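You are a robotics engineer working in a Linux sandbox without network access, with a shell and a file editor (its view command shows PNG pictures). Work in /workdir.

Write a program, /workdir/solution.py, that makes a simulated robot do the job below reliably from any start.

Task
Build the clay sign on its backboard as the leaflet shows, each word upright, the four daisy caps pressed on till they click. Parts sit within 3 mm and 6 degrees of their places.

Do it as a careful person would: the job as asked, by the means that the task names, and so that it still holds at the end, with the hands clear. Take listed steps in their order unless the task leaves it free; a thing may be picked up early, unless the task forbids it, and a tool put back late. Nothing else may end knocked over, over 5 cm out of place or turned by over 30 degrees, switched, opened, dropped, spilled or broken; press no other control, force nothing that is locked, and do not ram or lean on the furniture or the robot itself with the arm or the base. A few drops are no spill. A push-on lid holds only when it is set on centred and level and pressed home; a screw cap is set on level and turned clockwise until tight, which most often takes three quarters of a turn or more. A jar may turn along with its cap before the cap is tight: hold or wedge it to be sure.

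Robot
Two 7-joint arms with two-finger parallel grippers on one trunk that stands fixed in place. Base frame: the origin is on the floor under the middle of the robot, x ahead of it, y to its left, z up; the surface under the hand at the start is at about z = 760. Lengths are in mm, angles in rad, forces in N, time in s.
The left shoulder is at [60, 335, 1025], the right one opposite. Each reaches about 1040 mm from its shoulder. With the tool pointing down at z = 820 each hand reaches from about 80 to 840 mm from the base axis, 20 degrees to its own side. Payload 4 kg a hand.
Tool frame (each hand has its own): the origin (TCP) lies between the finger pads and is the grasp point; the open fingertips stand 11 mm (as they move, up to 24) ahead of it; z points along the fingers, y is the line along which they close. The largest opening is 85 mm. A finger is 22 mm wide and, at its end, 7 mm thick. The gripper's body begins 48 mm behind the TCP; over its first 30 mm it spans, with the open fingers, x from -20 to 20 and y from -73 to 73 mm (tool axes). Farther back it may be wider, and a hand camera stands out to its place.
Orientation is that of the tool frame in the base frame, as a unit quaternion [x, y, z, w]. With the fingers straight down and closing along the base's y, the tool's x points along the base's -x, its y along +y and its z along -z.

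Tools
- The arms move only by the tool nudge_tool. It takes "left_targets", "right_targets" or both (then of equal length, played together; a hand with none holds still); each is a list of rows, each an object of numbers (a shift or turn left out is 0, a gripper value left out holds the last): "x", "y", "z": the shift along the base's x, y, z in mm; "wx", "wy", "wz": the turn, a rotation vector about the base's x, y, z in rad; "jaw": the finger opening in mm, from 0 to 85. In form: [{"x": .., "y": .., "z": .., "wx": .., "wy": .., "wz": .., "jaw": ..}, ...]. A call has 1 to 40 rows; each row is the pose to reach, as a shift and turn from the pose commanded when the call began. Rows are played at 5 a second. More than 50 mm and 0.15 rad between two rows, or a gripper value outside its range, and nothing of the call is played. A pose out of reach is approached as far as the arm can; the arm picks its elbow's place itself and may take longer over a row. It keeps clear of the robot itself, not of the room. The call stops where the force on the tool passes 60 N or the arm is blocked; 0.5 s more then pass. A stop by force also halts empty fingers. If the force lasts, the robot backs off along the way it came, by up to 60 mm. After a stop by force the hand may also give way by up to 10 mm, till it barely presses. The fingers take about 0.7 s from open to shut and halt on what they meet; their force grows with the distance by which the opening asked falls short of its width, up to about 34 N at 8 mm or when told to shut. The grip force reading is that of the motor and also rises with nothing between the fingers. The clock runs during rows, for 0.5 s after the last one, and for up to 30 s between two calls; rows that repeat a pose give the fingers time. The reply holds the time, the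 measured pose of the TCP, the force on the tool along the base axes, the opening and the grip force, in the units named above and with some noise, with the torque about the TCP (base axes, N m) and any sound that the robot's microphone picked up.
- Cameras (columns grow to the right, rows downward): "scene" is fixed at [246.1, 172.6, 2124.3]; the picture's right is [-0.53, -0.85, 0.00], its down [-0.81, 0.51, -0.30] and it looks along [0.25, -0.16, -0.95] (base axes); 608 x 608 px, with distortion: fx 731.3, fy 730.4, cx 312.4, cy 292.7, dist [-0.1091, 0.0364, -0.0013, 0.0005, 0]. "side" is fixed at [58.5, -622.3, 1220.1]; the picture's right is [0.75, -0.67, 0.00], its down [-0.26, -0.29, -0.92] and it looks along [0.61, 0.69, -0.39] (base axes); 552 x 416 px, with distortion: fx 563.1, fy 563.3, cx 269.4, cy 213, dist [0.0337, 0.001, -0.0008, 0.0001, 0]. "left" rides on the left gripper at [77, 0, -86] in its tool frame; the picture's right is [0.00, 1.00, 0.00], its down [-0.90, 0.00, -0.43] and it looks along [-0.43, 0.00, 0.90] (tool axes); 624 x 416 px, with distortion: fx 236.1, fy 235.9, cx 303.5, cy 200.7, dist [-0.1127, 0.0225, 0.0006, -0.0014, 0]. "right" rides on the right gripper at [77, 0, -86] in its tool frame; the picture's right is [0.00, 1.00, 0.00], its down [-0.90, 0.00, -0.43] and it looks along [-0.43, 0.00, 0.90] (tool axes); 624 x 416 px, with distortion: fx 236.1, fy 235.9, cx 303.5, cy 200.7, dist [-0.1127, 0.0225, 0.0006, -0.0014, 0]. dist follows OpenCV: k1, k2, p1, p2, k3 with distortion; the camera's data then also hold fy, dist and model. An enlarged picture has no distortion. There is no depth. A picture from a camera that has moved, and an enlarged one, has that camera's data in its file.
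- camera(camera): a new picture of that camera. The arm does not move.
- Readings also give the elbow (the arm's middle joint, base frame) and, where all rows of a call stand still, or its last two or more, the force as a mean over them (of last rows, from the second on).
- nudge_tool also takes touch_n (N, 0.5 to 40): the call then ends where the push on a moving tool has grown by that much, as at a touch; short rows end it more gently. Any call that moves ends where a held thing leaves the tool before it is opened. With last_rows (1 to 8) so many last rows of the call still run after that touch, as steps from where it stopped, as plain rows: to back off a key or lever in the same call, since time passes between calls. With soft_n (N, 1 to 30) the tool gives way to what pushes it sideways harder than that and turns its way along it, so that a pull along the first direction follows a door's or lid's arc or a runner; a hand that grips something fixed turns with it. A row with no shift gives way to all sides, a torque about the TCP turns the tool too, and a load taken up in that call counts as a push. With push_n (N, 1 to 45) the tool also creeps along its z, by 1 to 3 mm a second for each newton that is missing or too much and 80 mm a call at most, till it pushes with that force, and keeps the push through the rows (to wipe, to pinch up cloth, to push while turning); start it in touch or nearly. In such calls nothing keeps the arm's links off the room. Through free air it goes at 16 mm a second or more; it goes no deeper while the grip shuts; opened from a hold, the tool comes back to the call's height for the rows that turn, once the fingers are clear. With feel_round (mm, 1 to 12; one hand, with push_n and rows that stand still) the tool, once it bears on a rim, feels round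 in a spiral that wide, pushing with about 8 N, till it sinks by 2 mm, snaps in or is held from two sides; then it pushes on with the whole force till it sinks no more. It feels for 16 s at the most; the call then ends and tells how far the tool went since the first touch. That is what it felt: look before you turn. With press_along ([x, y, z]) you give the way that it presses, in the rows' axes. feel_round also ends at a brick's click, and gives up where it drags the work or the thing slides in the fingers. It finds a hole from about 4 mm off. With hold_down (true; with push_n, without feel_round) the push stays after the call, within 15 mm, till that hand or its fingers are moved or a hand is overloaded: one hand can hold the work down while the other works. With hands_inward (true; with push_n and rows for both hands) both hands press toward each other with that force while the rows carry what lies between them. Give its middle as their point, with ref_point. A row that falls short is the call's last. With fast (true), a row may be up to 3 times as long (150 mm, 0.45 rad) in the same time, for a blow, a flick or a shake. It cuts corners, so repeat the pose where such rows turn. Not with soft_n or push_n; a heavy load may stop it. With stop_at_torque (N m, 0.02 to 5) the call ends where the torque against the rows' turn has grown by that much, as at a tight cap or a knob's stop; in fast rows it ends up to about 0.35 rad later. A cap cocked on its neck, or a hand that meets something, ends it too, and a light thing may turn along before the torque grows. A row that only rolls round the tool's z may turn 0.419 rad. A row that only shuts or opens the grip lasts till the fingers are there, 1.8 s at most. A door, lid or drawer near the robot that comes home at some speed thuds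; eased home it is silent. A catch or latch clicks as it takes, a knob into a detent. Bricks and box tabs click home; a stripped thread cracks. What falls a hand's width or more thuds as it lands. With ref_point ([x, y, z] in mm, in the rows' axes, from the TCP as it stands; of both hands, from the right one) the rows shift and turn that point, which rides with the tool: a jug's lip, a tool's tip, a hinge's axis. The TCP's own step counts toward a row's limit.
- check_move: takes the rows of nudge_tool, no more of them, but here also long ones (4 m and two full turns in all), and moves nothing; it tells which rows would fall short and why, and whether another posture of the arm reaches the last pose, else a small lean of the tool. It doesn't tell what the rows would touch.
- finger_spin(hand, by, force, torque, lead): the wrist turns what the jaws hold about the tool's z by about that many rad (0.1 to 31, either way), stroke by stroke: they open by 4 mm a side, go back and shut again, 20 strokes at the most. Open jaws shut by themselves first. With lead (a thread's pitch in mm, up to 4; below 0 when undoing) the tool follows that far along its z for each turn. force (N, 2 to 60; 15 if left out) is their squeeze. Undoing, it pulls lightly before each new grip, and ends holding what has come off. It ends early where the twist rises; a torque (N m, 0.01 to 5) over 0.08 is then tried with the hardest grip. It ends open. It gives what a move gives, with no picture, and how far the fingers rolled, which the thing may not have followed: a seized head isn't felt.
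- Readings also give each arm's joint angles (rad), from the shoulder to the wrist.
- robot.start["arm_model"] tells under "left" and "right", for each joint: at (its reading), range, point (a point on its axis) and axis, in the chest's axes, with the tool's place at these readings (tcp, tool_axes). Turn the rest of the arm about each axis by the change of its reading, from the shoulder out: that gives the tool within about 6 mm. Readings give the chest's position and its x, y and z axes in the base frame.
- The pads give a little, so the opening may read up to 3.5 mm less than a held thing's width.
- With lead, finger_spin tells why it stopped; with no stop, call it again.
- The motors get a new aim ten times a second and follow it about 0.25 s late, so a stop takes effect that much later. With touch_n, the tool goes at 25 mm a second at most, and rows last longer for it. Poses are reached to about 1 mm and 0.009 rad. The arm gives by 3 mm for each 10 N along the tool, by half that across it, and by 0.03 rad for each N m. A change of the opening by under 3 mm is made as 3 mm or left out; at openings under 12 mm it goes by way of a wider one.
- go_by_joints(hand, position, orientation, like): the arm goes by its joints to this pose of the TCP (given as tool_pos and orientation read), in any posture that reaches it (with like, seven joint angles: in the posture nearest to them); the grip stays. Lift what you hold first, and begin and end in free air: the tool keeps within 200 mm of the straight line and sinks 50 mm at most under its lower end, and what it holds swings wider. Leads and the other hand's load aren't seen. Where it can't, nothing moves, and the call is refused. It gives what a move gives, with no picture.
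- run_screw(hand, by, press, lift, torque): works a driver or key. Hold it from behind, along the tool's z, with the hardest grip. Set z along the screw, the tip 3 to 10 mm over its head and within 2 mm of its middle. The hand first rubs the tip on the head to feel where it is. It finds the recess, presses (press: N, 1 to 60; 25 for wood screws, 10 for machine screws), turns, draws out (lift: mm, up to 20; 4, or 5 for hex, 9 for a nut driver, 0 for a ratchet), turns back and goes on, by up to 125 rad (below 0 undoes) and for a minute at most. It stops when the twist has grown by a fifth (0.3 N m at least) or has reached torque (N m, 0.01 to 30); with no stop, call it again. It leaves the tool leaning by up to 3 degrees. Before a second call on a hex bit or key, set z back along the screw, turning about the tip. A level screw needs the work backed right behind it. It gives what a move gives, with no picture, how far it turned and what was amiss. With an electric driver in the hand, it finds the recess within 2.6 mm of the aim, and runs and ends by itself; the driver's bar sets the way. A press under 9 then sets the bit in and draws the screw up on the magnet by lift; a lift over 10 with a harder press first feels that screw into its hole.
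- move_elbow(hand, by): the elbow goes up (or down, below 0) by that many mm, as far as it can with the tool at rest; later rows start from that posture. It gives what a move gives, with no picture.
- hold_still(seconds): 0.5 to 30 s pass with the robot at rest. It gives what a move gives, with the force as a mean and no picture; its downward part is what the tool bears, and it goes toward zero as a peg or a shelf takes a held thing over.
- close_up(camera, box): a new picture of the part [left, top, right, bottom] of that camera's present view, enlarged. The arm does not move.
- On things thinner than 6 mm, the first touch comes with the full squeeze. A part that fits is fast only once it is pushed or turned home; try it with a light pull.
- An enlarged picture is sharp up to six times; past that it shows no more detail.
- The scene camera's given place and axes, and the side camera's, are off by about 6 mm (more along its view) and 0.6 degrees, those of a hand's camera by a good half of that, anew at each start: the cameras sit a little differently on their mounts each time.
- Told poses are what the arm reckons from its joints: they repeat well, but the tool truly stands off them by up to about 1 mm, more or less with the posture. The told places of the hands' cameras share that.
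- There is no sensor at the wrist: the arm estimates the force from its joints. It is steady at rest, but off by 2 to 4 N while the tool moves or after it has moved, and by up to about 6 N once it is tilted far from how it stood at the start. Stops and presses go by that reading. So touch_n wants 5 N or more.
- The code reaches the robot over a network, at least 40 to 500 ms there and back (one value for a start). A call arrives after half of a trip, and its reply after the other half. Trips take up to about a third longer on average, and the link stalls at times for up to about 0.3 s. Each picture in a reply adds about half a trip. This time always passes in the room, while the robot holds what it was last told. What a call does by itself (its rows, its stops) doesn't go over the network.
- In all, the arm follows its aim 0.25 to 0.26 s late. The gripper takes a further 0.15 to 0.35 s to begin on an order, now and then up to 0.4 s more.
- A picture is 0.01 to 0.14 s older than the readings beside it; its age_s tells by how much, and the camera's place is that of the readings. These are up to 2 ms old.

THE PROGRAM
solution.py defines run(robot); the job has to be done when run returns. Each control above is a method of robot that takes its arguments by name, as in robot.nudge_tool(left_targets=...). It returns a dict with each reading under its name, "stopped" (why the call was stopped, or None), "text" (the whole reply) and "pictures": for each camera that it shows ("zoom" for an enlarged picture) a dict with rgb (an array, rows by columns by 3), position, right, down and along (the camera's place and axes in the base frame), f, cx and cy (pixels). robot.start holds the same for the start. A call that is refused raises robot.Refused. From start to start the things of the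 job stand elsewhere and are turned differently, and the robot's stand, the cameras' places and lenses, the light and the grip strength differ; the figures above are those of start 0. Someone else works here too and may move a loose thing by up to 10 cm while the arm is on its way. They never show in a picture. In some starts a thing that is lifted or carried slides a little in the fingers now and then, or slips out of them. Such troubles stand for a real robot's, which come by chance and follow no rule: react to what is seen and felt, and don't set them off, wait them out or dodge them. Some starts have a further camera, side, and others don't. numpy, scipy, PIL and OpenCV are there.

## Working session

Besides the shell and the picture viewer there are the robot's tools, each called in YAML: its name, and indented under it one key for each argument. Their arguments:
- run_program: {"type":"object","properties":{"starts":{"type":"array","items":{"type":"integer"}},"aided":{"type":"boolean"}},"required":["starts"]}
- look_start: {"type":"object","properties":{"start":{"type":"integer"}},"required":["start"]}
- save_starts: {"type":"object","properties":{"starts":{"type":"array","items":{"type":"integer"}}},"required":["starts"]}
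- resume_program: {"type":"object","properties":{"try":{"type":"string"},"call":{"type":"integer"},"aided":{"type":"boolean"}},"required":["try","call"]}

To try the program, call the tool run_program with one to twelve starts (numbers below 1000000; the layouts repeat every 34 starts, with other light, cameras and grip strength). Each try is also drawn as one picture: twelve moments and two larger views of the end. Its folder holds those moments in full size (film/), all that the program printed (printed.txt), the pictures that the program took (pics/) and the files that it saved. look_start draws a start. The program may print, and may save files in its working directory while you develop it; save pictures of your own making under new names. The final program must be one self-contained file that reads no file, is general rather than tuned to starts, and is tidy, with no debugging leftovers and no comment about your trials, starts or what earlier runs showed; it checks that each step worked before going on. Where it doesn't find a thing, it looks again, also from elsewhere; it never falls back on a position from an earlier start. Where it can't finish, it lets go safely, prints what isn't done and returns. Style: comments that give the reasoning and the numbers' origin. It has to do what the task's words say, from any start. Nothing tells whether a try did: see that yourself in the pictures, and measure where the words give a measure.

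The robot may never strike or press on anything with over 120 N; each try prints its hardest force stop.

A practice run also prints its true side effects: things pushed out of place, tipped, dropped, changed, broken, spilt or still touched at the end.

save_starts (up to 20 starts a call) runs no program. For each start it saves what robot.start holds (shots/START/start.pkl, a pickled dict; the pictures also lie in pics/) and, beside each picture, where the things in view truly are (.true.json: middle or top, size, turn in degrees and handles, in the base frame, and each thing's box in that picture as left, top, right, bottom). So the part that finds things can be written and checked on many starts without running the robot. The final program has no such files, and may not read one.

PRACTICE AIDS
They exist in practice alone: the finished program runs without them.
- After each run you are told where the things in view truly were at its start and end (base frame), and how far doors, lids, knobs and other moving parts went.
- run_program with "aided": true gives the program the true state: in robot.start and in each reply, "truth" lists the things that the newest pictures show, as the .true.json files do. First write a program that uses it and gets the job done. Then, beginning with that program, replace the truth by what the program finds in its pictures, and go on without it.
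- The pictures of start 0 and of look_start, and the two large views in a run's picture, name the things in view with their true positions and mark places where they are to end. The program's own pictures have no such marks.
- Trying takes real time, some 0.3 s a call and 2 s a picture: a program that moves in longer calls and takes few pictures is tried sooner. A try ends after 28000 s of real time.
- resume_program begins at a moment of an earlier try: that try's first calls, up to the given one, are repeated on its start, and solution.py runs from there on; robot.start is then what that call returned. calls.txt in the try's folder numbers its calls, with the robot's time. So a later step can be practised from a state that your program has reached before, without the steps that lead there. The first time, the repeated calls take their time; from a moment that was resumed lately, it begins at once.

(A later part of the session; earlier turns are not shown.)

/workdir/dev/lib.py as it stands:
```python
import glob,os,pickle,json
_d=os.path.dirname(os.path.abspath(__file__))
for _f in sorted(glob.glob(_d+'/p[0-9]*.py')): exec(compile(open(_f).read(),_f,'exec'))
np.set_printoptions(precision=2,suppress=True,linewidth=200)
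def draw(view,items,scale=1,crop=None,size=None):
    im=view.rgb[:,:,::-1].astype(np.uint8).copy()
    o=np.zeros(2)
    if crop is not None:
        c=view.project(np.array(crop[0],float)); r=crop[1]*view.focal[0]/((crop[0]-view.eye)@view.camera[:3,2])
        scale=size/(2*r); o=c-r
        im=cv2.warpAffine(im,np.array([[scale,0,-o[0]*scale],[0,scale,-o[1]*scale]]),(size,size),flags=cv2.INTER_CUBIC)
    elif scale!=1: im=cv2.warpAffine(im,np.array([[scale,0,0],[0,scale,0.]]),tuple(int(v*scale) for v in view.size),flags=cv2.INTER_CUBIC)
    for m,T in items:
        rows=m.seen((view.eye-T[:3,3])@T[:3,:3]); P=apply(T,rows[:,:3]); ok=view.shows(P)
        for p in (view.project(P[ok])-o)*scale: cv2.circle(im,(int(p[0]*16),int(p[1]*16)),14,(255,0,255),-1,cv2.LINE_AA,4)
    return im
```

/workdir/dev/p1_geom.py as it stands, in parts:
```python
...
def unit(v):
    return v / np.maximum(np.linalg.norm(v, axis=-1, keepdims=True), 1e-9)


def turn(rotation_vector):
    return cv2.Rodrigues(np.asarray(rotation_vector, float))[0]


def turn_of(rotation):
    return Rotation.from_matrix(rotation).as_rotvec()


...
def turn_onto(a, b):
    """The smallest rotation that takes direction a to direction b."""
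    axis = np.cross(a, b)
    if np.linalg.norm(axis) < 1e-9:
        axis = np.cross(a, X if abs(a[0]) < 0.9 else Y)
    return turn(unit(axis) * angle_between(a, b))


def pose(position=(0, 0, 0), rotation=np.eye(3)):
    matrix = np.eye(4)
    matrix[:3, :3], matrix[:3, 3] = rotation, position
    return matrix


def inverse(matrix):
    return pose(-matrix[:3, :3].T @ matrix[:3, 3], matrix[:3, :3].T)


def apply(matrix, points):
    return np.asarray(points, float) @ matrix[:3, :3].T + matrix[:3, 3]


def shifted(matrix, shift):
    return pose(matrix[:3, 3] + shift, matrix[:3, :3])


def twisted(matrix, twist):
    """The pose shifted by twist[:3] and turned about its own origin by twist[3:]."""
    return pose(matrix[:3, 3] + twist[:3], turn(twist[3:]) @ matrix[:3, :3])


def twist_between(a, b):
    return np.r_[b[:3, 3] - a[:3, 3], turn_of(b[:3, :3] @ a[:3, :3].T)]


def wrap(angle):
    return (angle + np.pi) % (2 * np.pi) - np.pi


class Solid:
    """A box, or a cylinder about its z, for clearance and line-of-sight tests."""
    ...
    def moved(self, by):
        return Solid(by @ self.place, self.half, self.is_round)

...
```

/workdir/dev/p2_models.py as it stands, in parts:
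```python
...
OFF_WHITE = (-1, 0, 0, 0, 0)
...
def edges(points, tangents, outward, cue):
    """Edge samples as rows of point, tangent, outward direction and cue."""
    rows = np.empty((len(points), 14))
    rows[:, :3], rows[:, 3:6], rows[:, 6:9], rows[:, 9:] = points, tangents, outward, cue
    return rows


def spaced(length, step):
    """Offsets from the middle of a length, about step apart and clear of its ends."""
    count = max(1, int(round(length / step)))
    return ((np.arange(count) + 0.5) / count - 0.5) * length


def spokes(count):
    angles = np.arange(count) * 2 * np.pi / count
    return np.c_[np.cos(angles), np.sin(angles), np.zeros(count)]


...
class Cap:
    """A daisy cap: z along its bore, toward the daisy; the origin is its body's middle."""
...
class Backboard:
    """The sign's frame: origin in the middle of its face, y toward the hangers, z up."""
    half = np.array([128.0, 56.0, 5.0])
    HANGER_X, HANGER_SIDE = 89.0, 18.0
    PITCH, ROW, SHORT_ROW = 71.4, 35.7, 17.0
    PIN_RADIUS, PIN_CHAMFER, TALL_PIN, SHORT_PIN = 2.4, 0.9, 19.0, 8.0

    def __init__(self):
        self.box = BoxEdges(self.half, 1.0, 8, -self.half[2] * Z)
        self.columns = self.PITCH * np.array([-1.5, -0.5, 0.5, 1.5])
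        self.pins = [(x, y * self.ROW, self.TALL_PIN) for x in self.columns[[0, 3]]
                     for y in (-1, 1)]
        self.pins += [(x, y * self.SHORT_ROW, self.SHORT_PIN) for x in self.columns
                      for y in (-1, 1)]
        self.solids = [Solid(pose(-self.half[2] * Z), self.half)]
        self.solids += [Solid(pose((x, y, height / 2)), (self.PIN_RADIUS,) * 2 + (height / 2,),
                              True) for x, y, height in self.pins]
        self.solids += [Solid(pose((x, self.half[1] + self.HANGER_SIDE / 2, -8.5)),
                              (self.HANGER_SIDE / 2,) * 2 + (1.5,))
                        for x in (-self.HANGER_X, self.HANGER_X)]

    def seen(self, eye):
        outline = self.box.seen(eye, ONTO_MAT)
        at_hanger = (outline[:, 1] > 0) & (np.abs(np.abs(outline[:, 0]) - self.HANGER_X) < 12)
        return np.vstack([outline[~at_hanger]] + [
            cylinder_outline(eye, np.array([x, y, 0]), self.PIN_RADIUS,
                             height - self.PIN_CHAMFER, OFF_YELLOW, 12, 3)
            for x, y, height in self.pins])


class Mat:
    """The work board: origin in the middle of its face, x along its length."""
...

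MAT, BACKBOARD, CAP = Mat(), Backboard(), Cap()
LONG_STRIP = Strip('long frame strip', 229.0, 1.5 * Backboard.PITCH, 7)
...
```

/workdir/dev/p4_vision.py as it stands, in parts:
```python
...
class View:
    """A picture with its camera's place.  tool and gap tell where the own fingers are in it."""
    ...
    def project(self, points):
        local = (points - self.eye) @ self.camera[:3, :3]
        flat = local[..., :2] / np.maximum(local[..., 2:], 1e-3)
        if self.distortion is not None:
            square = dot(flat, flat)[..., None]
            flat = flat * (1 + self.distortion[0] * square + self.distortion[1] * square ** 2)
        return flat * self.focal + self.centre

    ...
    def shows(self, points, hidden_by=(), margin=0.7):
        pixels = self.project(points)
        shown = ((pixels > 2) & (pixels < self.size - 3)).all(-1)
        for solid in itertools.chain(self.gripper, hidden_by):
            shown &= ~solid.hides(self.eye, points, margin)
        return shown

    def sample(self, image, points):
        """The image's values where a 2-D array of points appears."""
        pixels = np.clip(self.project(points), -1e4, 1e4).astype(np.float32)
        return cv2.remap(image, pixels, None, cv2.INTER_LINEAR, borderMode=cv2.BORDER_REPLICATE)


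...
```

```bash
cd /workdir; python3 - <<'E'
import re
s=open('dev/p2_models.py').read()
s=s.replace("half = np.array([128.0, 56.0, 5.0])","half = np.array([127.0, 55.6, 6.0])")
s=s.replace("71.4, 35.7, 17.0","71.5, 36.0, 17.0").replace("2.4, 0.9, 19.0, 8.0","2.0, 0.8, 17.0, 8.4")
s=s.replace("self.HANGER_SIDE / 2, -8.5))","self.HANGER_SIDE / 2, -10.5))")
s=s.replace('''MAT, BACKBOARD, CAP = Mat(), Backboard(), Cap()''','''class Leaflet:
    """The standing leaflet: origin in the middle of its foot, y away from the reader."""
    WIDTH, HEIGHT, LEAN = 420.0, 297.0, 27 * DEG

    def __init__(self):
        lean = turn(-X * self.LEAN)
        self.face = lean @ -Y
        self.solid = Solid(pose(lean @ (0, 20, self.HEIGHT / 2), lean),
                           (self.WIDTH / 2, 20, self.HEIGHT / 2))
        up = lean @ Z
        rows = [edges(np.outer(spaced(self.WIDTH, 10), X), X, -up, OFF_WHITE)]
        rows += [edges(np.outer(spaced(120, 10) + 60, up) + side * self.WIDTH / 2, up, side,
                       OFF_WHITE) for side in (-X, X)]
        self.border = np.vstack(rows)

    def seen(self, eye):
        return self.border


MAT, BACKBOARD, LEAFLET, CAP = Mat(), Backboard(), Leaflet(), Cap()''')
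open('dev/p2_models.py','w').write(s)
E
cat > dev/p5_scene.py <<'E'

# ---------------------------------------------------------------------------------------------
# Finding the work board, the backboard and the leaflet
# ---------------------------------------------------------------------------------------------

TABLE_Z = 760.0  # given by the task; touches correct it


def level_grid(low, high, z, step):
    """Points of a level rectangle; rows run along the base's y, columns along its x."""
    x, y = np.meshgrid(np.arange(low[0], high[0], step), np.arange(low[1], high[1], step))
    return np.dstack([x, y, np.full_like(x, z)])


def mosaic(views, grid, weights):
    """A mix of channels as seen from straight above, and where any view showed it."""
    total, count = np.zeros(grid.shape[:2]), np.zeros(grid.shape[:2])
    for view in views:
        shown = view.shows(grid, [PALM.moved(view.tool)], margin=6)
        total += shown * (view.sample(view.channels, grid) @ np.asarray(weights, float))
        count += shown
    return total / np.maximum(count, 1), count > 0


def best_rectangle(image, known, grid, half, yaws, allowed=None, open_top=False):
    """The pose of the rectangle whose inner rim stands out most over a band just outside it."""
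    step, band = grid[0, 1, 0] - grid[0, 0, 0], 20
    count = int((np.hypot(*half) + band) / step) + 1
    x, y = np.meshgrid(*[np.arange(-count, count + 1) * step] * 2)
    image, known = (image * known).astype(np.float32), known.astype(np.float32)

    def mean_under(mask):
        kernel = (mask / mask.sum()).astype(np.float32)
        sums = [cv2.filter2D(a, -1, kernel, borderType=cv2.BORDER_CONSTANT) for a in (image, known)]
        return sums[0] / np.maximum(sums[1], 0.1), sums[1]

    best_score, best = -np.inf, None
    for yaw in yaws:
        u, v = x * np.cos(yaw) + y * np.sin(yaw), y * np.cos(yaw) - x * np.sin(yaw)
        out = np.maximum(np.abs(u) - half[0], np.abs(v) - half[1])
        used = v < half[1] if open_top else True
        inner, inner_share = mean_under((out < 0) & (out > -band) & used)
        outer, outer_share = mean_under((out > 0) & (out < band) & used)
        score = (inner - outer) * (np.minimum(inner_share, outer_share) > 0.5)
        if allowed is not None:
            score *= allowed
        spot = np.unravel_index(score.argmax(), score.shape)
        if score[spot] > best_score:
            best_score, best = score[spot], pose(grid[spot], turn(Z * yaw))
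    return best


def find_furniture(views):
    """Rough poses of work board, backboard and leaflet from wide views, or None."""
    wide_reaches = (14, 10, 7, 5, 4)
    half_turn = np.arange(0, 180, 3) * DEG
    mat_z = TABLE_Z + 2 * MAT.half[2]
    grid = level_grid((200, -700), (1100, 700), mat_z, 4.0)
    blueness, known = mosaic(views, grid, (0, 0, 0, 1))
    mat = best_rectangle(blueness, known, grid, MAT.half[:2], half_turn)
    mat, mat_score = fit(MAT, mat, views, wide_reaches, ON_ITS_LEVEL)

    grid = grid + Z * 2 * BACKBOARD.half[2]
    on_mat = (np.abs(apply(inverse(mat), grid)[..., :2]) < MAT.half[:2] - 40).all(-1)
    board = best_rectangle(*mosaic(views, grid, (-0.2, 0, 0, -1)), grid, BACKBOARD.half[:2],
                           half_turn, on_mat)
    board, board_score = fit(BACKBOARD, board, views, wide_reaches, ON_ITS_LEVEL)
    # The brass hangers mark the sign's top.
    if hanger_evidence(views, board) < 0:
        board = board @ pose(rotation=turn(Z * np.pi))

    # The leaflet's white foot shows beyond the work board's far edge and faces the robot.
    if mat[0, 1] < 0:
        mat = mat @ pose(rotation=turn(Z * np.pi))
    grid[..., 2] = TABLE_Z
    beyond = apply(inverse(mat), grid)[..., 1] - MAT.half[1]
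    yaw, depth = np.arctan2(mat[1, 0], mat[0, 0]), 25
    leaflet = best_rectangle(*mosaic(views, grid, (1, 0, -2, 0)), grid, (LEAFLET.WIDTH / 2, depth),
                             yaw + np.arange(-20, 21, 2) * DEG, (beyond > depth) & (beyond < 200),
                             open_top=True)
    leaflet, leaflet_score = fit(LEAFLET, leaflet @ pose(-Y * depth), views, wide_reaches,
                                 ON_ITS_LEVEL)
    if min(mat_score, board_score, leaflet_score) < 0.1:
        return None
    return mat, board, leaflet


def hanger_evidence(views, board):
    """Above zero where the hangers are at the board's y side rather than opposite."""
    y = BACKBOARD.half[1] + BACKBOARD.HANGER_SIDE / 2
    evidence = 0.0
    for view, x, side in itertools.product(views, (-1, 1), (-1, 1)):
        spot = apply(board, 6 * spokes(8) + (x * BACKBOARD.HANGER_X, side * y, -9))
        beside = apply(board, 3 * spokes(8) + (x * (BACKBOARD.HANGER_X - 25), side * y, -9))
        if view.shows(np.vstack([spot, beside])).all():
            blueness = view.sample(view.channels, np.array([beside, spot]))[..., 3].mean(1)
            evidence += side * np.clip(blueness[0] - blueness[1], 0, 0.15)
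    return evidence

E
cat > dev/p7_arm.py <<'E'

# ---------------------------------------------------------------------------------------------
# The arms
# ---------------------------------------------------------------------------------------------

class Unfinished(Exception):
    """The job cannot be carried on; the text says why."""


ROW_SHIFT, ROW_TURN, MOST_ROWS = 45.0, 0.14, 40  # just under nudge_tool's limits


class Arm:
    """One arm with its gripper and camera.  Both arms share the robot's latest readings."""

    def __init__(self, robot, name, readings):
        self.robot, self.name, self.readings = robot, name, readings
        self.side = 1 if name == 'left' else -1
        model = robot.start['arm_model'][name]
        shoulder, elbow, wrist = np.array(model['point'])[[1, 3, 5]]
        self.shoulder = (np.array(readings['chest position'])
                         + shoulder @ np.array(readings['chest axes']))
        self.upper_arm = np.linalg.norm(elbow - shoulder)
        self.forearm = np.linalg.norm(wrist - elbow)
        self.hand_length = np.linalg.norm(model['tcp'] - wrist)
        # The last centimetres of stretch leave the elbow too straight to steer well.
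        self.reach = self.upper_arm + self.forearm - 14
        self.aim = self.tool  # rows count from the commanded pose, so that is tracked here
        self.first_view = View(robot.start['pictures'][name], self.tool, self.gap)
        self.mount = inverse(self.tool) @ self.first_view.told
        self.correction = np.eye(4)

    @property
    def tool(self):
        rotation = Rotation.from_quat(self.readings[self.name + '_orientation']).as_matrix()
        return pose(self.readings[self.name + '_tool_pos'], rotation)

    @property
    def gap(self):
        return self.readings[self.name + '_finger_gap']

    @property
    def force(self):
        return np.array(self.readings[self.name + '_contact_force'])

    # -- what the joints allow

    def posture(self, tool):
        """Stretch of the arm, bend of the wrist and its roll, with the elbow straight up.

        The roll counts from where the camera faces the elbow, which is the last joint's stop.
        """
        span = tool[:3, 3] - self.hand_length * tool[:3, 2] - self.shoulder
        stretch = np.linalg.norm(span)
        along = span / stretch
        foot = (self.upper_arm ** 2 - self.forearm ** 2 + stretch ** 2) / (2 * stretch)
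        rise = np.sqrt(max(self.upper_arm ** 2 - foot ** 2, 0))
        forearm = unit((stretch - foot) * along - rise * unit(Z - along * along[2]))
        x, y, z = forearm @ tool[:3, :3]
        # The elbow leans outward, which carries the stop some 30 degrees past zero.
        roll = (self.side * np.arctan2(-y, -x) + 30 * DEG) % (2 * np.pi) - 30 * DEG
        return stretch, np.arccos(np.clip(z, -1, 1)), roll

    def strain(self, tool):
        """0 for an easy pose, about 1 near a joint's limit, infinite past it."""
        stretch, bend, roll = self.posture(tool)
        if not (290 < stretch < self.reach and 0.35 < bend < 1.92 and -5 * DEG < roll < 300 * DEG):
            return np.inf
        return (max(0, (stretch - self.reach) / 50 + 1) ** 2 + max(0, (bend - 1.7) / 0.22) ** 2
                + max(0, 1 - roll / (30 * DEG)) ** 2 + max(0, roll / (60 * DEG) - 4) ** 2)

    def heading(self, tool):
        """The tool's turn about the vertical, counted so that it never passes the wrist's stop,
        and its lean as a level rotation vector."""
        lean = turn_onto(-Z, tool[:3, 2])
        upright = lean.T @ tool[:3, :3] @ FINGERS_DOWN
        span = tool[:3, 3] - self.hand_length * tool[:3, 2] - self.shoulder
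        near = np.arctan2(span[1], span[0]) + self.side * self.posture(tool)[2]
        return near + wrap(np.arctan2(upright[1, 0], upright[0, 0]) - near), turn_of(lean)

    # -- moving

    def note(self, reply):
        self.readings.update((key, value) for key, value in reply.items() if key != 'pictures')
        return reply

    def play(self, poses, jaw=None, **options):
        """Plays poses as rows.  Returns the last reply; a stop ends the list."""
        while poses:
            rows = []
            for goal in poses[:MOST_ROWS]:
                twist = twist_between(self.aim, goal)
                # A rotation vector turns over at half a turn, so a call stays short of that.
                if rows and np.linalg.norm(twist[3:]) > 2.8:
                    break
                rows.append(dict(zip(('x', 'y', 'z', 'wx', 'wy', 'wz'), map(float, twist))))
                if jaw is not None:
                    rows[-1]['jaw'] = float(np.clip(jaw, 0, WIDEST))
            reply = self.note(self.robot.nudge_tool(**{self.name + '_targets': rows}, **options))
            self.aim, poses = poses[len(rows) - 1], poses[len(rows):]
            # After a stop, a push or a row out of reach, the commanded pose is where the tool is.
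            miss = twist_between(self.aim, self.tool)
            if reply['stopped'] or 'push_n' in options or np.linalg.norm(miss[:3]) > 3:
                self.aim = shifted(self.aim, miss[:3])
            if np.linalg.norm(miss[3:]) > 0.02:
                self.aim = self.tool
            if reply['stopped']:
                break
        return reply

    def move(self, *waypoints, step=ROW_SHIFT, rest=0, **options):
        """Goes straight through the waypoints in rows of at most step, then rests some rows."""
        poses, here = [], self.aim
        for goal in waypoints:
            twist = twist_between(here, goal)
            count = max(1, int(np.ceil(max(np.linalg.norm(twist[:3]) / step,
                                           np.linalg.norm(twist[3:]) / ROW_TURN))))
            poses += [twisted(here, twist * k / count) for k in range(1, count + 1)]
            here = goal
        return self.play(poses + [here] * rest, **options)

    def grip(self, jaw):
        """Sets the opening and waits for the fingers, which start late and take up to 0.7 s."""
        return self.play([self.aim] * 4, jaw=jaw)

    def wait(self, seconds=0.5):
        return self.note(self.robot.hold_still(seconds=seconds))

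    # -- looking

    def look(self, points):
        """An enlarged picture that takes in the points, as far as the camera's view does."""
        whole = self.first_view
        camera = self.tool @ self.mount @ self.correction
        local = apply(inverse(camera), points)
        # Far outside the picture the lens model folds back, so such points are drawn in first.
        local[:, :2] = np.clip(local[:, :2] / np.maximum(local[:, 2:], 1), -1.4, 1.4)
        local[:, 2] = 1
        pixels = whole.project(apply(whole.camera, local))
        low, high = np.maximum(pixels.min(0), 0), np.minimum(pixels.max(0), whole.size)
        half = np.maximum((high - low) / 2, whole.size / 12)  # sharp up to six times
        middle = np.clip((low + high) / 2, half, whole.size - half)
        box = [int(round(v)) for v in (*(middle - half), *(middle + half))]
        picture = self.robot.close_up(camera=self.name, box=box)['pictures']['zoom']
        return View(picture, self.tool, self.gap, self.correction)


def tool_pose(position, yaw, lean=(0, 0, 0)):
    """The tool pointing down, turned by yaw from camera-toward-the-robot, then leant."""
    return pose(position, turn(lean) @ turn(Z * yaw) @ FINGERS_DOWN)

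E
cat > /tmp/t6.py <<'E'
import sys; sys.path.insert(0,'/workdir/dev')
from lib import *
import time
class R: pass
for s in range(36):
    r=R(); r.start=pickle.load(open(f'/workdir/shots/{s}/start.pkl','rb'))
    A=[Arm(r,h,dict(r.start)) for h in('left','right')]
    th={t['name']:t for f in glob.glob(f'/workdir/shots/{s}/pics/*.true.json') for t in json.load(open(f))['things']}
    V=[a.first_view for a in A]
    t=time.time(); f=find_furniture(V)
    if f is None: print(s,'none'); continue
    wb=np.array(th['sign work board']['centre'])
    print(s,*[f"{(T[:2,3]-wb[:2]).round(1)} {np.degrees(np.arctan2(T[1,0],T[0,0])):.1f} {fit(m,T,V,(4,))[1]:.2f} |" for T,m in zip(f,(MAT,BACKBOARD,LEAFLET))],round(hanger_evidence(V,f[1]),2),[(np.array(th[k]['centre'])-wb,th[k]['yaw']) for k in th if 'leaf' in k],round(time.time()-t,1),[round(a.posture(a.tool)[2]/DEG) for a in A])
E
python3 /tmp/t6.py
```

```text
0 none
1 [ 2.3 -1.5] -89.4 0.64 | [-38.2  -0.2] -90.0 0.63 | [149.3 484.4] -108.7 0.25 | 0.25 [] 2.5 [29, 16]
2 [ 1.2 -0.7] -89.7 0.36 | [117.6 112.7] -89.4 0.18 | [200.5 621.3] -112.1 0.37 | 0.04 [] 2.4 [13, 25]
3 none
4 [-0.4 -0.6] -89.9 0.55 | [115.6 -15.7] 86.7 0.13 | [171.7 518.2] -68.2 0.22 | 0.05 [] 2.4 [46, -11]
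5 [1.  0.2] -89.7 0.57 | [101.8  79.8] -92.8 0.18 | [161.4 465.1] -74.0 0.16 | 0.01 [] 2.4 [32, 4]
6 [-0.3  3.1] -89.8 0.42 | [116.7 -15. ] 91.5 0.18 | [275.4  23.1] -84.9 0.34 | 0.08 [(array([290.,  27., 129.]), -89.0)] 2.4 [34, 5]
7 [2.5 0. ] -90.0 0.61 | [21.6 -3.5] -92.0 0.18 | [144.5 709.9] -107.3 0.17 | 0.02 [] 2.4 [31, 17]
8 [6.8 2.4] -90.1 0.54 | [-34.4   2.3] -90.2 0.65 | [169.3 512. ] -70.0 0.24 | 0.41 [] 2.5 [32, -1]
9 none
10 [1.7 2.2] -90.1 0.65 | [124.4  -9.2] 91.9 0.25 | [194.5 123.2] -87.8 0.58 | 0.05 [] 2.4 [25, 7]
11 [2.1 0.8] -89.9 0.56 | [116.   86.6] -89.8 0.20 | [238.  354.7] -102.6 0.16 | 0.05 [] 2.5 [44, -9]
12 none
13 [-3.9 -3.4] -89.8 0.52 | [103.4 -17.8] 87.1 0.12 | [182.  74.] -92.2 0.59 | 0.0 [] 2.5 [20, 14]
14 [0.4 0.1] -90.0 0.52 | [116.6  96.5] 93.5 0.13 | [199.5  16. ] -88.2 0.75 | 0.13 [] 2.5 [21, 30]
15 [ 1.4 -9.6] -89.9 0.61 | [112.1  69.7] -84.0 0.21 | [190.4 333.1] -102.2 0.21 | 0.1 [] 2.0 [33, -4]
16 [ 0.2 -7.1] -90.4 0.46 | [122.3 -19.8] 88.9 0.17 | [196.7   0.1] -93.1 0.62 | 0.11 [(array([288.,   1., 129.]), -93.0)] 2.1 [19, 21]
17 [-2.   2.2] -90.4 0.44 | [107.1   8.3] 96.0 0.15 | [188.1 -36.2] -83.8 0.74 | 0.09 [] 2.0 [26, 20]
18 [-6.3 -7.1] -90.3 0.54 | [19.4 -3. ] -87.9 0.19 | [281.9  45.9] -85.3 0.26 | 0.1 [(array([303.,  90., 129.]), -89.0)] 2.0 [29, -2]
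19 none
20 [ 5.3 -0.7] -89.9 0.39 | [106.8  93.2] 90.5 0.14 | [205.2 346.8] -100.0 0.18 | 0.06 [] 2.0 [21, 20]
21 [ 1.6 -1.6] -90.1 0.81 | [21.7  0.5] 91.6 0.25 | [-463.7 -815. ] -99.8 0.15 | 0.01 [] 2.0 [24, 27]
22 [-1.1 -5.8] -90.3 0.41 | [108.2 -24.8] 90.5 0.13 | [147.1 580.5] -78.0 0.25 | 0.03 [] 2.0 [45, -9]
23 [-1.4  0.1] -90.1 0.59 | [113.  94.] -93.8 0.23 | [198.7 627.7] -110.8 0.32 | 0.0 [] 1.9 [18, 25]
24 none
25 [-1.8 -1.1] -89.9 0.65 | [118.7 -13.3] -87.7 0.19 | [171.7 340.6] -86.0 0.26 | 0.05 [] 1.9 [33, 1]
26 [-2.6 -0.9] -89.9 0.64 | [113.1   7.5] 87.3 0.16 | [158.6 417. ] -105.3 0.19 | 0.05 [] 2.0 [26, 14]
27 [ 4.7 -2.5] -90.0 0.42 | [121.5  13.1] 92.3 0.21 | [188.5 114.6] -87.2 0.20 | 0.07 [] 2.0 [4, 24]
28 [ 0.2 -2.4] -90.1 0.63 | [119.5  50. ] 91.9 0.26 | [194.6  17.7] -89.4 0.81 | 0.03 [] 1.9 [33, 10]
29 [ 1.7 -0.7] -90.1 0.66 | [105.8 116.2] -93.4 0.16 | [197.8 420.6] -101.3 0.14 | 0.15 [] 2.0 [31, -7]
30 [ 5.  -6.2] -90.0 0.59 | [107.2 116.4] -88.5 0.12 | [198.7 419.2] -113.4 0.13 | 0.08 [] 2.0 [16, 15]
31 [ 1.9 -2.5] -89.9 0.61 | [28.2 -0.8] -88.6 0.16 | [215. -12.] -90.1 0.83 | 0.13 [(array([304., -13., 129.]), -90.0)] 2.0 [20, 12]
32 [-0.1 -3.1] -89.9 0.75 | [122.7 -12.3] 90.1 0.31 | [155.6 457.6] -75.4 0.15 | 0.13 [] 2.0 [30, 11]
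33 [ 2.3 -8.3] -90.0 0.36 | [-41.6   1.5] -89.4 0.35 | [151.7 571.5] -72.7 0.19 | 0.27 [] 2.0 [27, 5]
34 [ 152.  -147.6] -0.1 0.54 | [124.2 -36.9] 90.7 0.17 | [ -2.1 124.8] -5.7 0.18 | 0.02 [] 2.0 [27, 24]
35 [0.9 1.4] -89.8 0.53 | [-42.5   0.8] -89.3 0.43 | [147.3 516. ] -108.8 0.25 | 0.28 [] 2.0 [20, 9]
```

```bash
cd /workdir; cat > /tmp/t7.py <<'E'
import sys; sys.path.insert(0,'/workdir/dev')
from lib import *
class R: pass
rows={}
for s in range(36):
    r=R(); r.start=pickle.load(open(f'/workdir/shots/{s}/start.pkl','rb'))
    th=[t for f in glob.glob(f'/workdir/shots/{s}/pics/*.true.json') for t in json.load(open(f))['things']]
    wb=np.array([t for t in th if t['name']=='sign work board'][0]['centre'])*[1,1,0]
    for h in('left','right'):
        v=Arm(r,h,dict(r.start)).first_view
        def med(lo,hi,z):
            g=level_grid(wb[:2]+lo,wb[:2]+hi,z,3.); ok=v.shows(g,[PALM.moved(v.tool)],6)
            return np.median(v.sample(v.channels,g)[ok],0) if ok.sum()>10 else np.full(4,np.nan)
        m=med((-140,-290),(140,290),769); rows.setdefault('mat',[]).append(m)
        for n,a in dict(board=((-90,-110),(10,110),781),tablenear=((-200,-250),(-160,250),760),tableleft=((-150,340),(100,450),760),tablefar=((160,-250),(185,250),760),leaflet=((212,-100),(222,150),760),floor=((-330,-300),(-260,300),769)).items(): rows.setdefault(n,[]).append(med(*a)-m)
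for n,a in rows.items(): print(n,'min',np.nanmin(a,0),'med',np.nanmedian(a,0),'max',np.nanmax(a,0))
E
python3 /tmp/t7.py
```

```text
mat min [ 4.78 -0.12 -0.01  0.01] med [ 5.02 -0.09  0.01  0.08] max [ 5.29 -0.06  0.05  0.13]
board min [-0.31  0.07  0.01 -0.15] med [-0.16  0.09  0.02 -0.11] max [-0.03  0.11  0.05 -0.09]
tablenear min [-0.08  0.09  0.11 -0.24] med [ 0.01  0.1   0.12 -0.22] max [ 0.11  0.11  0.13 -0.2 ]
tableleft min [ 0.06  0.09  0.09 -0.23] med [ 0.11  0.1   0.12 -0.21] max [ 0.18  0.1   0.13 -0.18]
tablefar min [-0.23  0.09  0.1  -0.25] med [-0.02  0.1   0.13 -0.23] max [ 0.05  0.11  0.14 -0.19]
leaflet min [-0.39  0.05 -0.01 -0.14] med [ 0.48  0.06  0.01 -0.07] max [ 0.61  0.11  0.05 -0.06]
floor min [-0.7   0.1   0.05 -0.21] med [-0.4   0.11  0.06 -0.17] max [-0.2   0.13  0.08 -0.15]
```

```bash
cd /workdir; cat > dev/p5_scene.py <<'E'

# ---------------------------------------------------------------------------------------------
# Finding the work board, the backboard and the leaflet
# ---------------------------------------------------------------------------------------------

TABLE_Z = 760.0  # given by the task; touches correct it

# Colour casts differ between cameras, but a surface's channels less those of the work board's
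# cover hardly do.  The colours below are such differences.
WOOD_COLOUR = np.array([0.09, 0.02, -0.11])


def level_grid(low, high, z, step):
    """Points of a level rectangle; rows run along the base's y, columns along its x."""
    x, y = np.meshgrid(np.arange(low[0], high[0], step), np.arange(low[1], high[1], step))
    return np.dstack([x, y, np.full_like(x, z)])


def from_above(view, grid):
    """The view's channels at the points of a grid, and which of the points it shows."""
    return view.sample(view.channels, grid), view.shows(grid, [PALM.moved(view.tool)], margin=6)


def ramp(values, low, high):
    return np.clip((values - low) / (high - low), 0, 1)


def cover_colour(view, grid):
    """The channels of the work board's cover, which is the bluest large area in the grid."""
    channels, shown = from_above(view, grid)
    blueness = cv2.blur(channels[..., 3], (7, 7))
    return np.median(channels[shown & (blueness >= np.percentile(blueness[shown], 92))], axis=0)


def like_cover(relative):
    return ramp(np.linalg.norm(relative[..., 1:], axis=-1), 0.09, 0.04)


def like_wood(relative):
    return (ramp(np.linalg.norm(relative[..., 1:] - WOOD_COLOUR, axis=-1), 0.09, 0.05)
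            * ramp(relative[..., 0], 0.3, 0.15))


def like_paper(relative):
    return ramp(relative[..., 0], 0.1, 0.3) * ramp(relative[..., 2], 0.09, 0.05)


def best_rectangle(views, likeness, grid, half, yaws, allowed=True, open_top=False):
    """The pose of the rectangle that has the looked-for colour inside and lacks it just outside."""
    liking, shown = np.zeros((2,) + grid.shape[:2], np.float32)
    for view in views:
        channels, seen = from_above(view, grid)
        liking += seen * likeness(channels - view.cover)
        shown += seen
    liking, shown = liking / np.maximum(shown, 1), np.minimum(shown, 1)
    step, band = grid[0, 1, 0] - grid[0, 0, 0], 20
    count = int((np.hypot(*half) + band) / step) + 1
    x, y = np.meshgrid(*[np.arange(-count, count + 1) * step] * 2)

    def mean_under(mask):
        kernel = (mask / mask.sum()).astype(np.float32)
        total, share = (cv2.filter2D(image, -1, kernel, borderType=cv2.BORDER_CONSTANT)
                        for image in (liking, shown))
        # What is hidden counts neither for nor against.
        return (total + 0.15 * (1 - share)) / (share + 0.3 * (1 - share))

    best_score, best = -np.inf, None
    for yaw in yaws:
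        u, v = x * np.cos(yaw) + y * np.sin(yaw), y * np.cos(yaw) - x * np.sin(yaw)
        out = np.maximum(np.abs(u) - half[0], np.abs(v) - half[1])
        outside = (out > 0) & (out < band) & ((v < half[1]) | (not open_top))
        score = (mean_under(out < 0) - mean_under(outside)) * allowed
        spot = np.unravel_index(score.argmax(), score.shape)
        if score[spot] > best_score:
            best_score, best = score[spot], pose(grid[spot], turn(Z * yaw))
    return best if best_score > 0.25 else None


def find_furniture(views):
    """Rough poses of work board, backboard and leaflet from wide views, or None."""
    reaches, half_turn = (14, 10, 7, 5, 4), np.arange(0, 180, 3) * DEG
    grid = level_grid((200, -600), (1050, 600), TABLE_Z + 2 * MAT.half[2], 4.0)
    for view in views:
        view.cover = cover_colour(view, grid)
    mat = best_rectangle(views, like_cover, grid, MAT.half[:2], half_turn)
    if mat is None:
        return None
    mat, _ = fit(MAT, mat, views, reaches, ON_ITS_LEVEL)
    if mat[0, 1] < 0:
        mat = mat @ pose(rotation=turn(Z * np.pi))
    on_mat = apply(inverse(mat), grid)[..., :2]
    board = best_rectangle(views, like_wood, grid + Z * 2 * BACKBOARD.half[2], BACKBOARD.half[:2],
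                           half_turn, (np.abs(on_mat) < MAT.half[:2]).all(-1))
    # The leaflet stands beyond the work board's far edge and faces the robot; the search is for
    # the white band along its foot.
    band, beyond = 25, on_mat[..., 1] - MAT.half[1]
    leaflet = best_rectangle(views, like_paper, grid - Z * 2 * MAT.half[2],
                             (LEAFLET.WIDTH / 2, band),
                             np.arctan2(mat[1, 0], mat[0, 0]) + np.arange(-16, 17, 2) * DEG,
                             (beyond > band) & (beyond < 130) & (np.abs(on_mat[..., 0]) < 250), True)
    if board is None or leaflet is None:
        return None
    board, _ = fit(BACKBOARD, board, views, reaches, ON_ITS_LEVEL)
    leaflet, _ = fit(LEAFLET, leaflet @ pose(-Y * band), views, reaches, ON_ITS_LEVEL)
    return mat, with_hangers_up(views, board), leaflet


def with_hangers_up(views, board):
    """The backboard's pose, turned so that its y points to the brass hangers: the sign's top."""
    y = BACKBOARD.half[1] + BACKBOARD.HANGER_SIDE / 2
    evidence = 0.0
    for view, end, side in itertools.product(views, (-1, 1), (-1, 1)):
        spot = apply(board, 6 * spokes(8) + (end * BACKBOARD.HANGER_X, side * y, -9))
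        beside = apply(board, 3 * spokes(8) + (end * (BACKBOARD.HANGER_X - 25), side * y, -9))
        if view.shows(np.vstack([spot, beside])).all():
            blueness = view.sample(view.channels, np.array([beside, spot]))[..., 3].mean(1)
            evidence += side * np.clip(blueness[0] - blueness[1], 0, 0.15)
    return board if evidence >= 0 else board @ pose(rotation=turn(Z * np.pi))

E
sed -i 's/,round(hanger_evidence(V,f\[1\]),2)//; s/,\[round(a.posture(a.tool)\[2\]\/DEG) for a in A\]//' /tmp/t6.py; python3 /tmp/t6.py
```

```text
0 [ 0.  -2.8] -90.4 0.44 | [-41.5   0.6] -90.3 0.45 | [203.6 156.7] -89.8 0.10 | [] 2.1
1 none
2 [-0.7 -1.9] -90.0 0.49 | [-37.6   3.2] -89.9 0.50 | [192.5  88.9] -93.3 0.66 | [] 2.0
3 none
4 [-0.4 -0.6] -89.9 0.55 | [-36.7  -4.4] -90.7 0.41 | [194.3  27.2] -95.0 0.76 | [] 2.0
5 [ 0.9 -0.3] -89.7 0.57 | [-40.6  -1.6] -90.4 0.58 | [176.4 149.7] -89.7 0.37 | [] 2.1
6 [-0.2 -5.8] -89.8 0.37 | [-42.7  -0.5] -90.0 0.57 | [188.2  68.5] -88.0 0.55 | [(array([290.,  27., 129.]), -89.0)] 2.0
7 [2.5 0. ] -90.0 0.61 | [-37.5  -0.7] -90.2 0.49 | [136.7  30.3] -95.7 0.35 | [] 2.0
8 [6.8 2.4] -90.1 0.54 | [-34.4   2.3] -90.2 0.65 | [162.6 115.6] -102.9 0.32 | [] 2.0
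9 [-2.4  8.1] -89.1 0.40 | [-42.9   4.2] -88.6 0.35 | [164.1  81.3] -104.2 0.20 | [] 2.0
10 [1.7 2.2] -90.1 0.65 | [-39.7   3. ] -90.3 0.62 | [198.1  36.3] -87.9 0.54 | [] 2.0
11 [2.2 0.2] -89.9 0.55 | [-39.6  -3.1] -90.4 0.65 | [ 213.9 -253.7] -92.4 0.26 | [] 2.1
12 [-0.6 -7. ] -90.2 0.58 | [-43.   -1.6] -90.1 0.57 | [195.2 117.8] -87.0 0.66 | [(array([291.,  99., 129.]), -87.0)] 2.0
13 [-3.9 -3.4] -89.8 0.52 | [-44.7  -2.3] -89.5 0.49 | [181.9  73.9] -92.2 0.59 | [] 2.0
14 [0.4 0.1] -90.0 0.52 | [-41.4   0.2] -89.8 0.60 | [199.6  16.9] -88.3 0.74 | [] 2.0
15 [ 1.4 -9.6] -89.9 0.61 | [-41.   -5.7] -90.2 0.52 | [151.3 133.9] -99.6 0.26 | [] 2.0
16 [-0.6 -7.3] -90.7 0.52 | [-40.5  -3.5] -90.1 0.47 | [196.9   2.7] -93.1 0.70 | [(array([288.,   1., 129.]), -93.0)] 2.0
17 [-1.9 -2.7] -90.4 0.39 | [-42.4  -1.5] -90.6 0.57 | [188.1 -36.2] -83.8 0.74 | [] 2.0
18 [-6.3 -7.1] -90.3 0.54 | [-45.   -6.3] -91.3 0.39 | [202.8 116.2] -89.7 0.68 | [(array([303.,  90., 129.]), -89.0)] 2.0
19 [-1.  -4.1] -89.9 0.43 | [-42.7  -1.7] -89.9 0.42 | [189.6  69.9] -91.7 0.44 | [(array([289.,  69., 129.]), -92.0)] 1.9
20 [ 5.2 -0.7] -89.9 0.39 | [-35.3   0.8] -89.7 0.43 | [ 186.5 -110.3] -83.6 0.33 | [] 1.9
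21 [ 1.6 -1.6] -90.1 0.81 | [-38.9  -1.5] -90.1 0.70 | [ 137.1 -216.7] -87.7 0.33 | [] 1.9
22 [-1.  -6.7] -90.3 0.42 | [-44.7  -2.1] -90.2 0.43 | [178.7 -77.9] -93.2 0.42 | [] 1.8
23 [-1.4 -0.4] -90.1 0.59 | [-42.   -0.5] -90.5 0.61 | [184.1 -14.5] -93.3 0.80 | [] 1.8
24 [-3.7 -0.3] -90.1 0.49 | [-41.9  -1. ] -91.7 0.37 | [198.2  60.6] -88.6 0.51 | [(array([296.,  22., 129.]), -88.0)] 1.8
25 [-1.8 -1.1] -89.9 0.65 | [-39.5  -1.4] -90.7 0.52 | [191.8  48.3] -86.2 0.65 | [] 1.8
26 [-2.6 -0.9] -89.9 0.64 | [-43.   -1.1] -90.4 0.66 | [190.2  63. ] -92.6 0.73 | [] 1.8
27 [ 4.7 -2.5] -90.0 0.42 | [-37.3  -7. ] -90.5 0.47 | [190.5 116.6] -84.3 0.22 | [] 1.8
28 [ 0.2 -2.4] -90.1 0.63 | [-40.8  -1.3] -89.8 0.78 | [194.6  17.7] -89.4 0.81 | [] 1.8
29 [ 1.7 -0.7] -90.1 0.66 | [-38.9   0.8] -89.8 0.79 | [208.5 140.2] -89.4 0.47 | [] 1.8
30 [ 5.  -6.2] -90.0 0.59 | [-36.4  -4.6] -90.3 0.76 | [182.6  94. ] -81.8 0.31 | [] 1.8
31 [ 1.9 -3. ] -89.9 0.61 | [-38.6  -1. ] -90.2 0.44 | [215. -12.] -90.1 0.83 | [(array([304., -13., 129.]), -90.0)] 1.8
32 [-0.1 -3.1] -89.9 0.75 | [-40.5  -1.5] -89.7 0.70 | [204.6 171.7] -90.0 0.39 | [] 1.8
33 [ 2.2 -8.3] -90.0 0.36 | [-41.4   1.5] -89.4 0.35 | [183.9  96.5] -91.3 0.47 | [] 1.8
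34 [2.5 2.3] -90.2 0.66 | [-38.8   0.7] -90.2 0.47 | [ 178.4 -164. ] -91.5 0.16 | [] 1.8
35 [0.7 1. ] -89.8 0.54 | [-42.2   0.5] -89.5 0.41 | [155.4 200.8] -89.8 0.20 | [] 1.8
```

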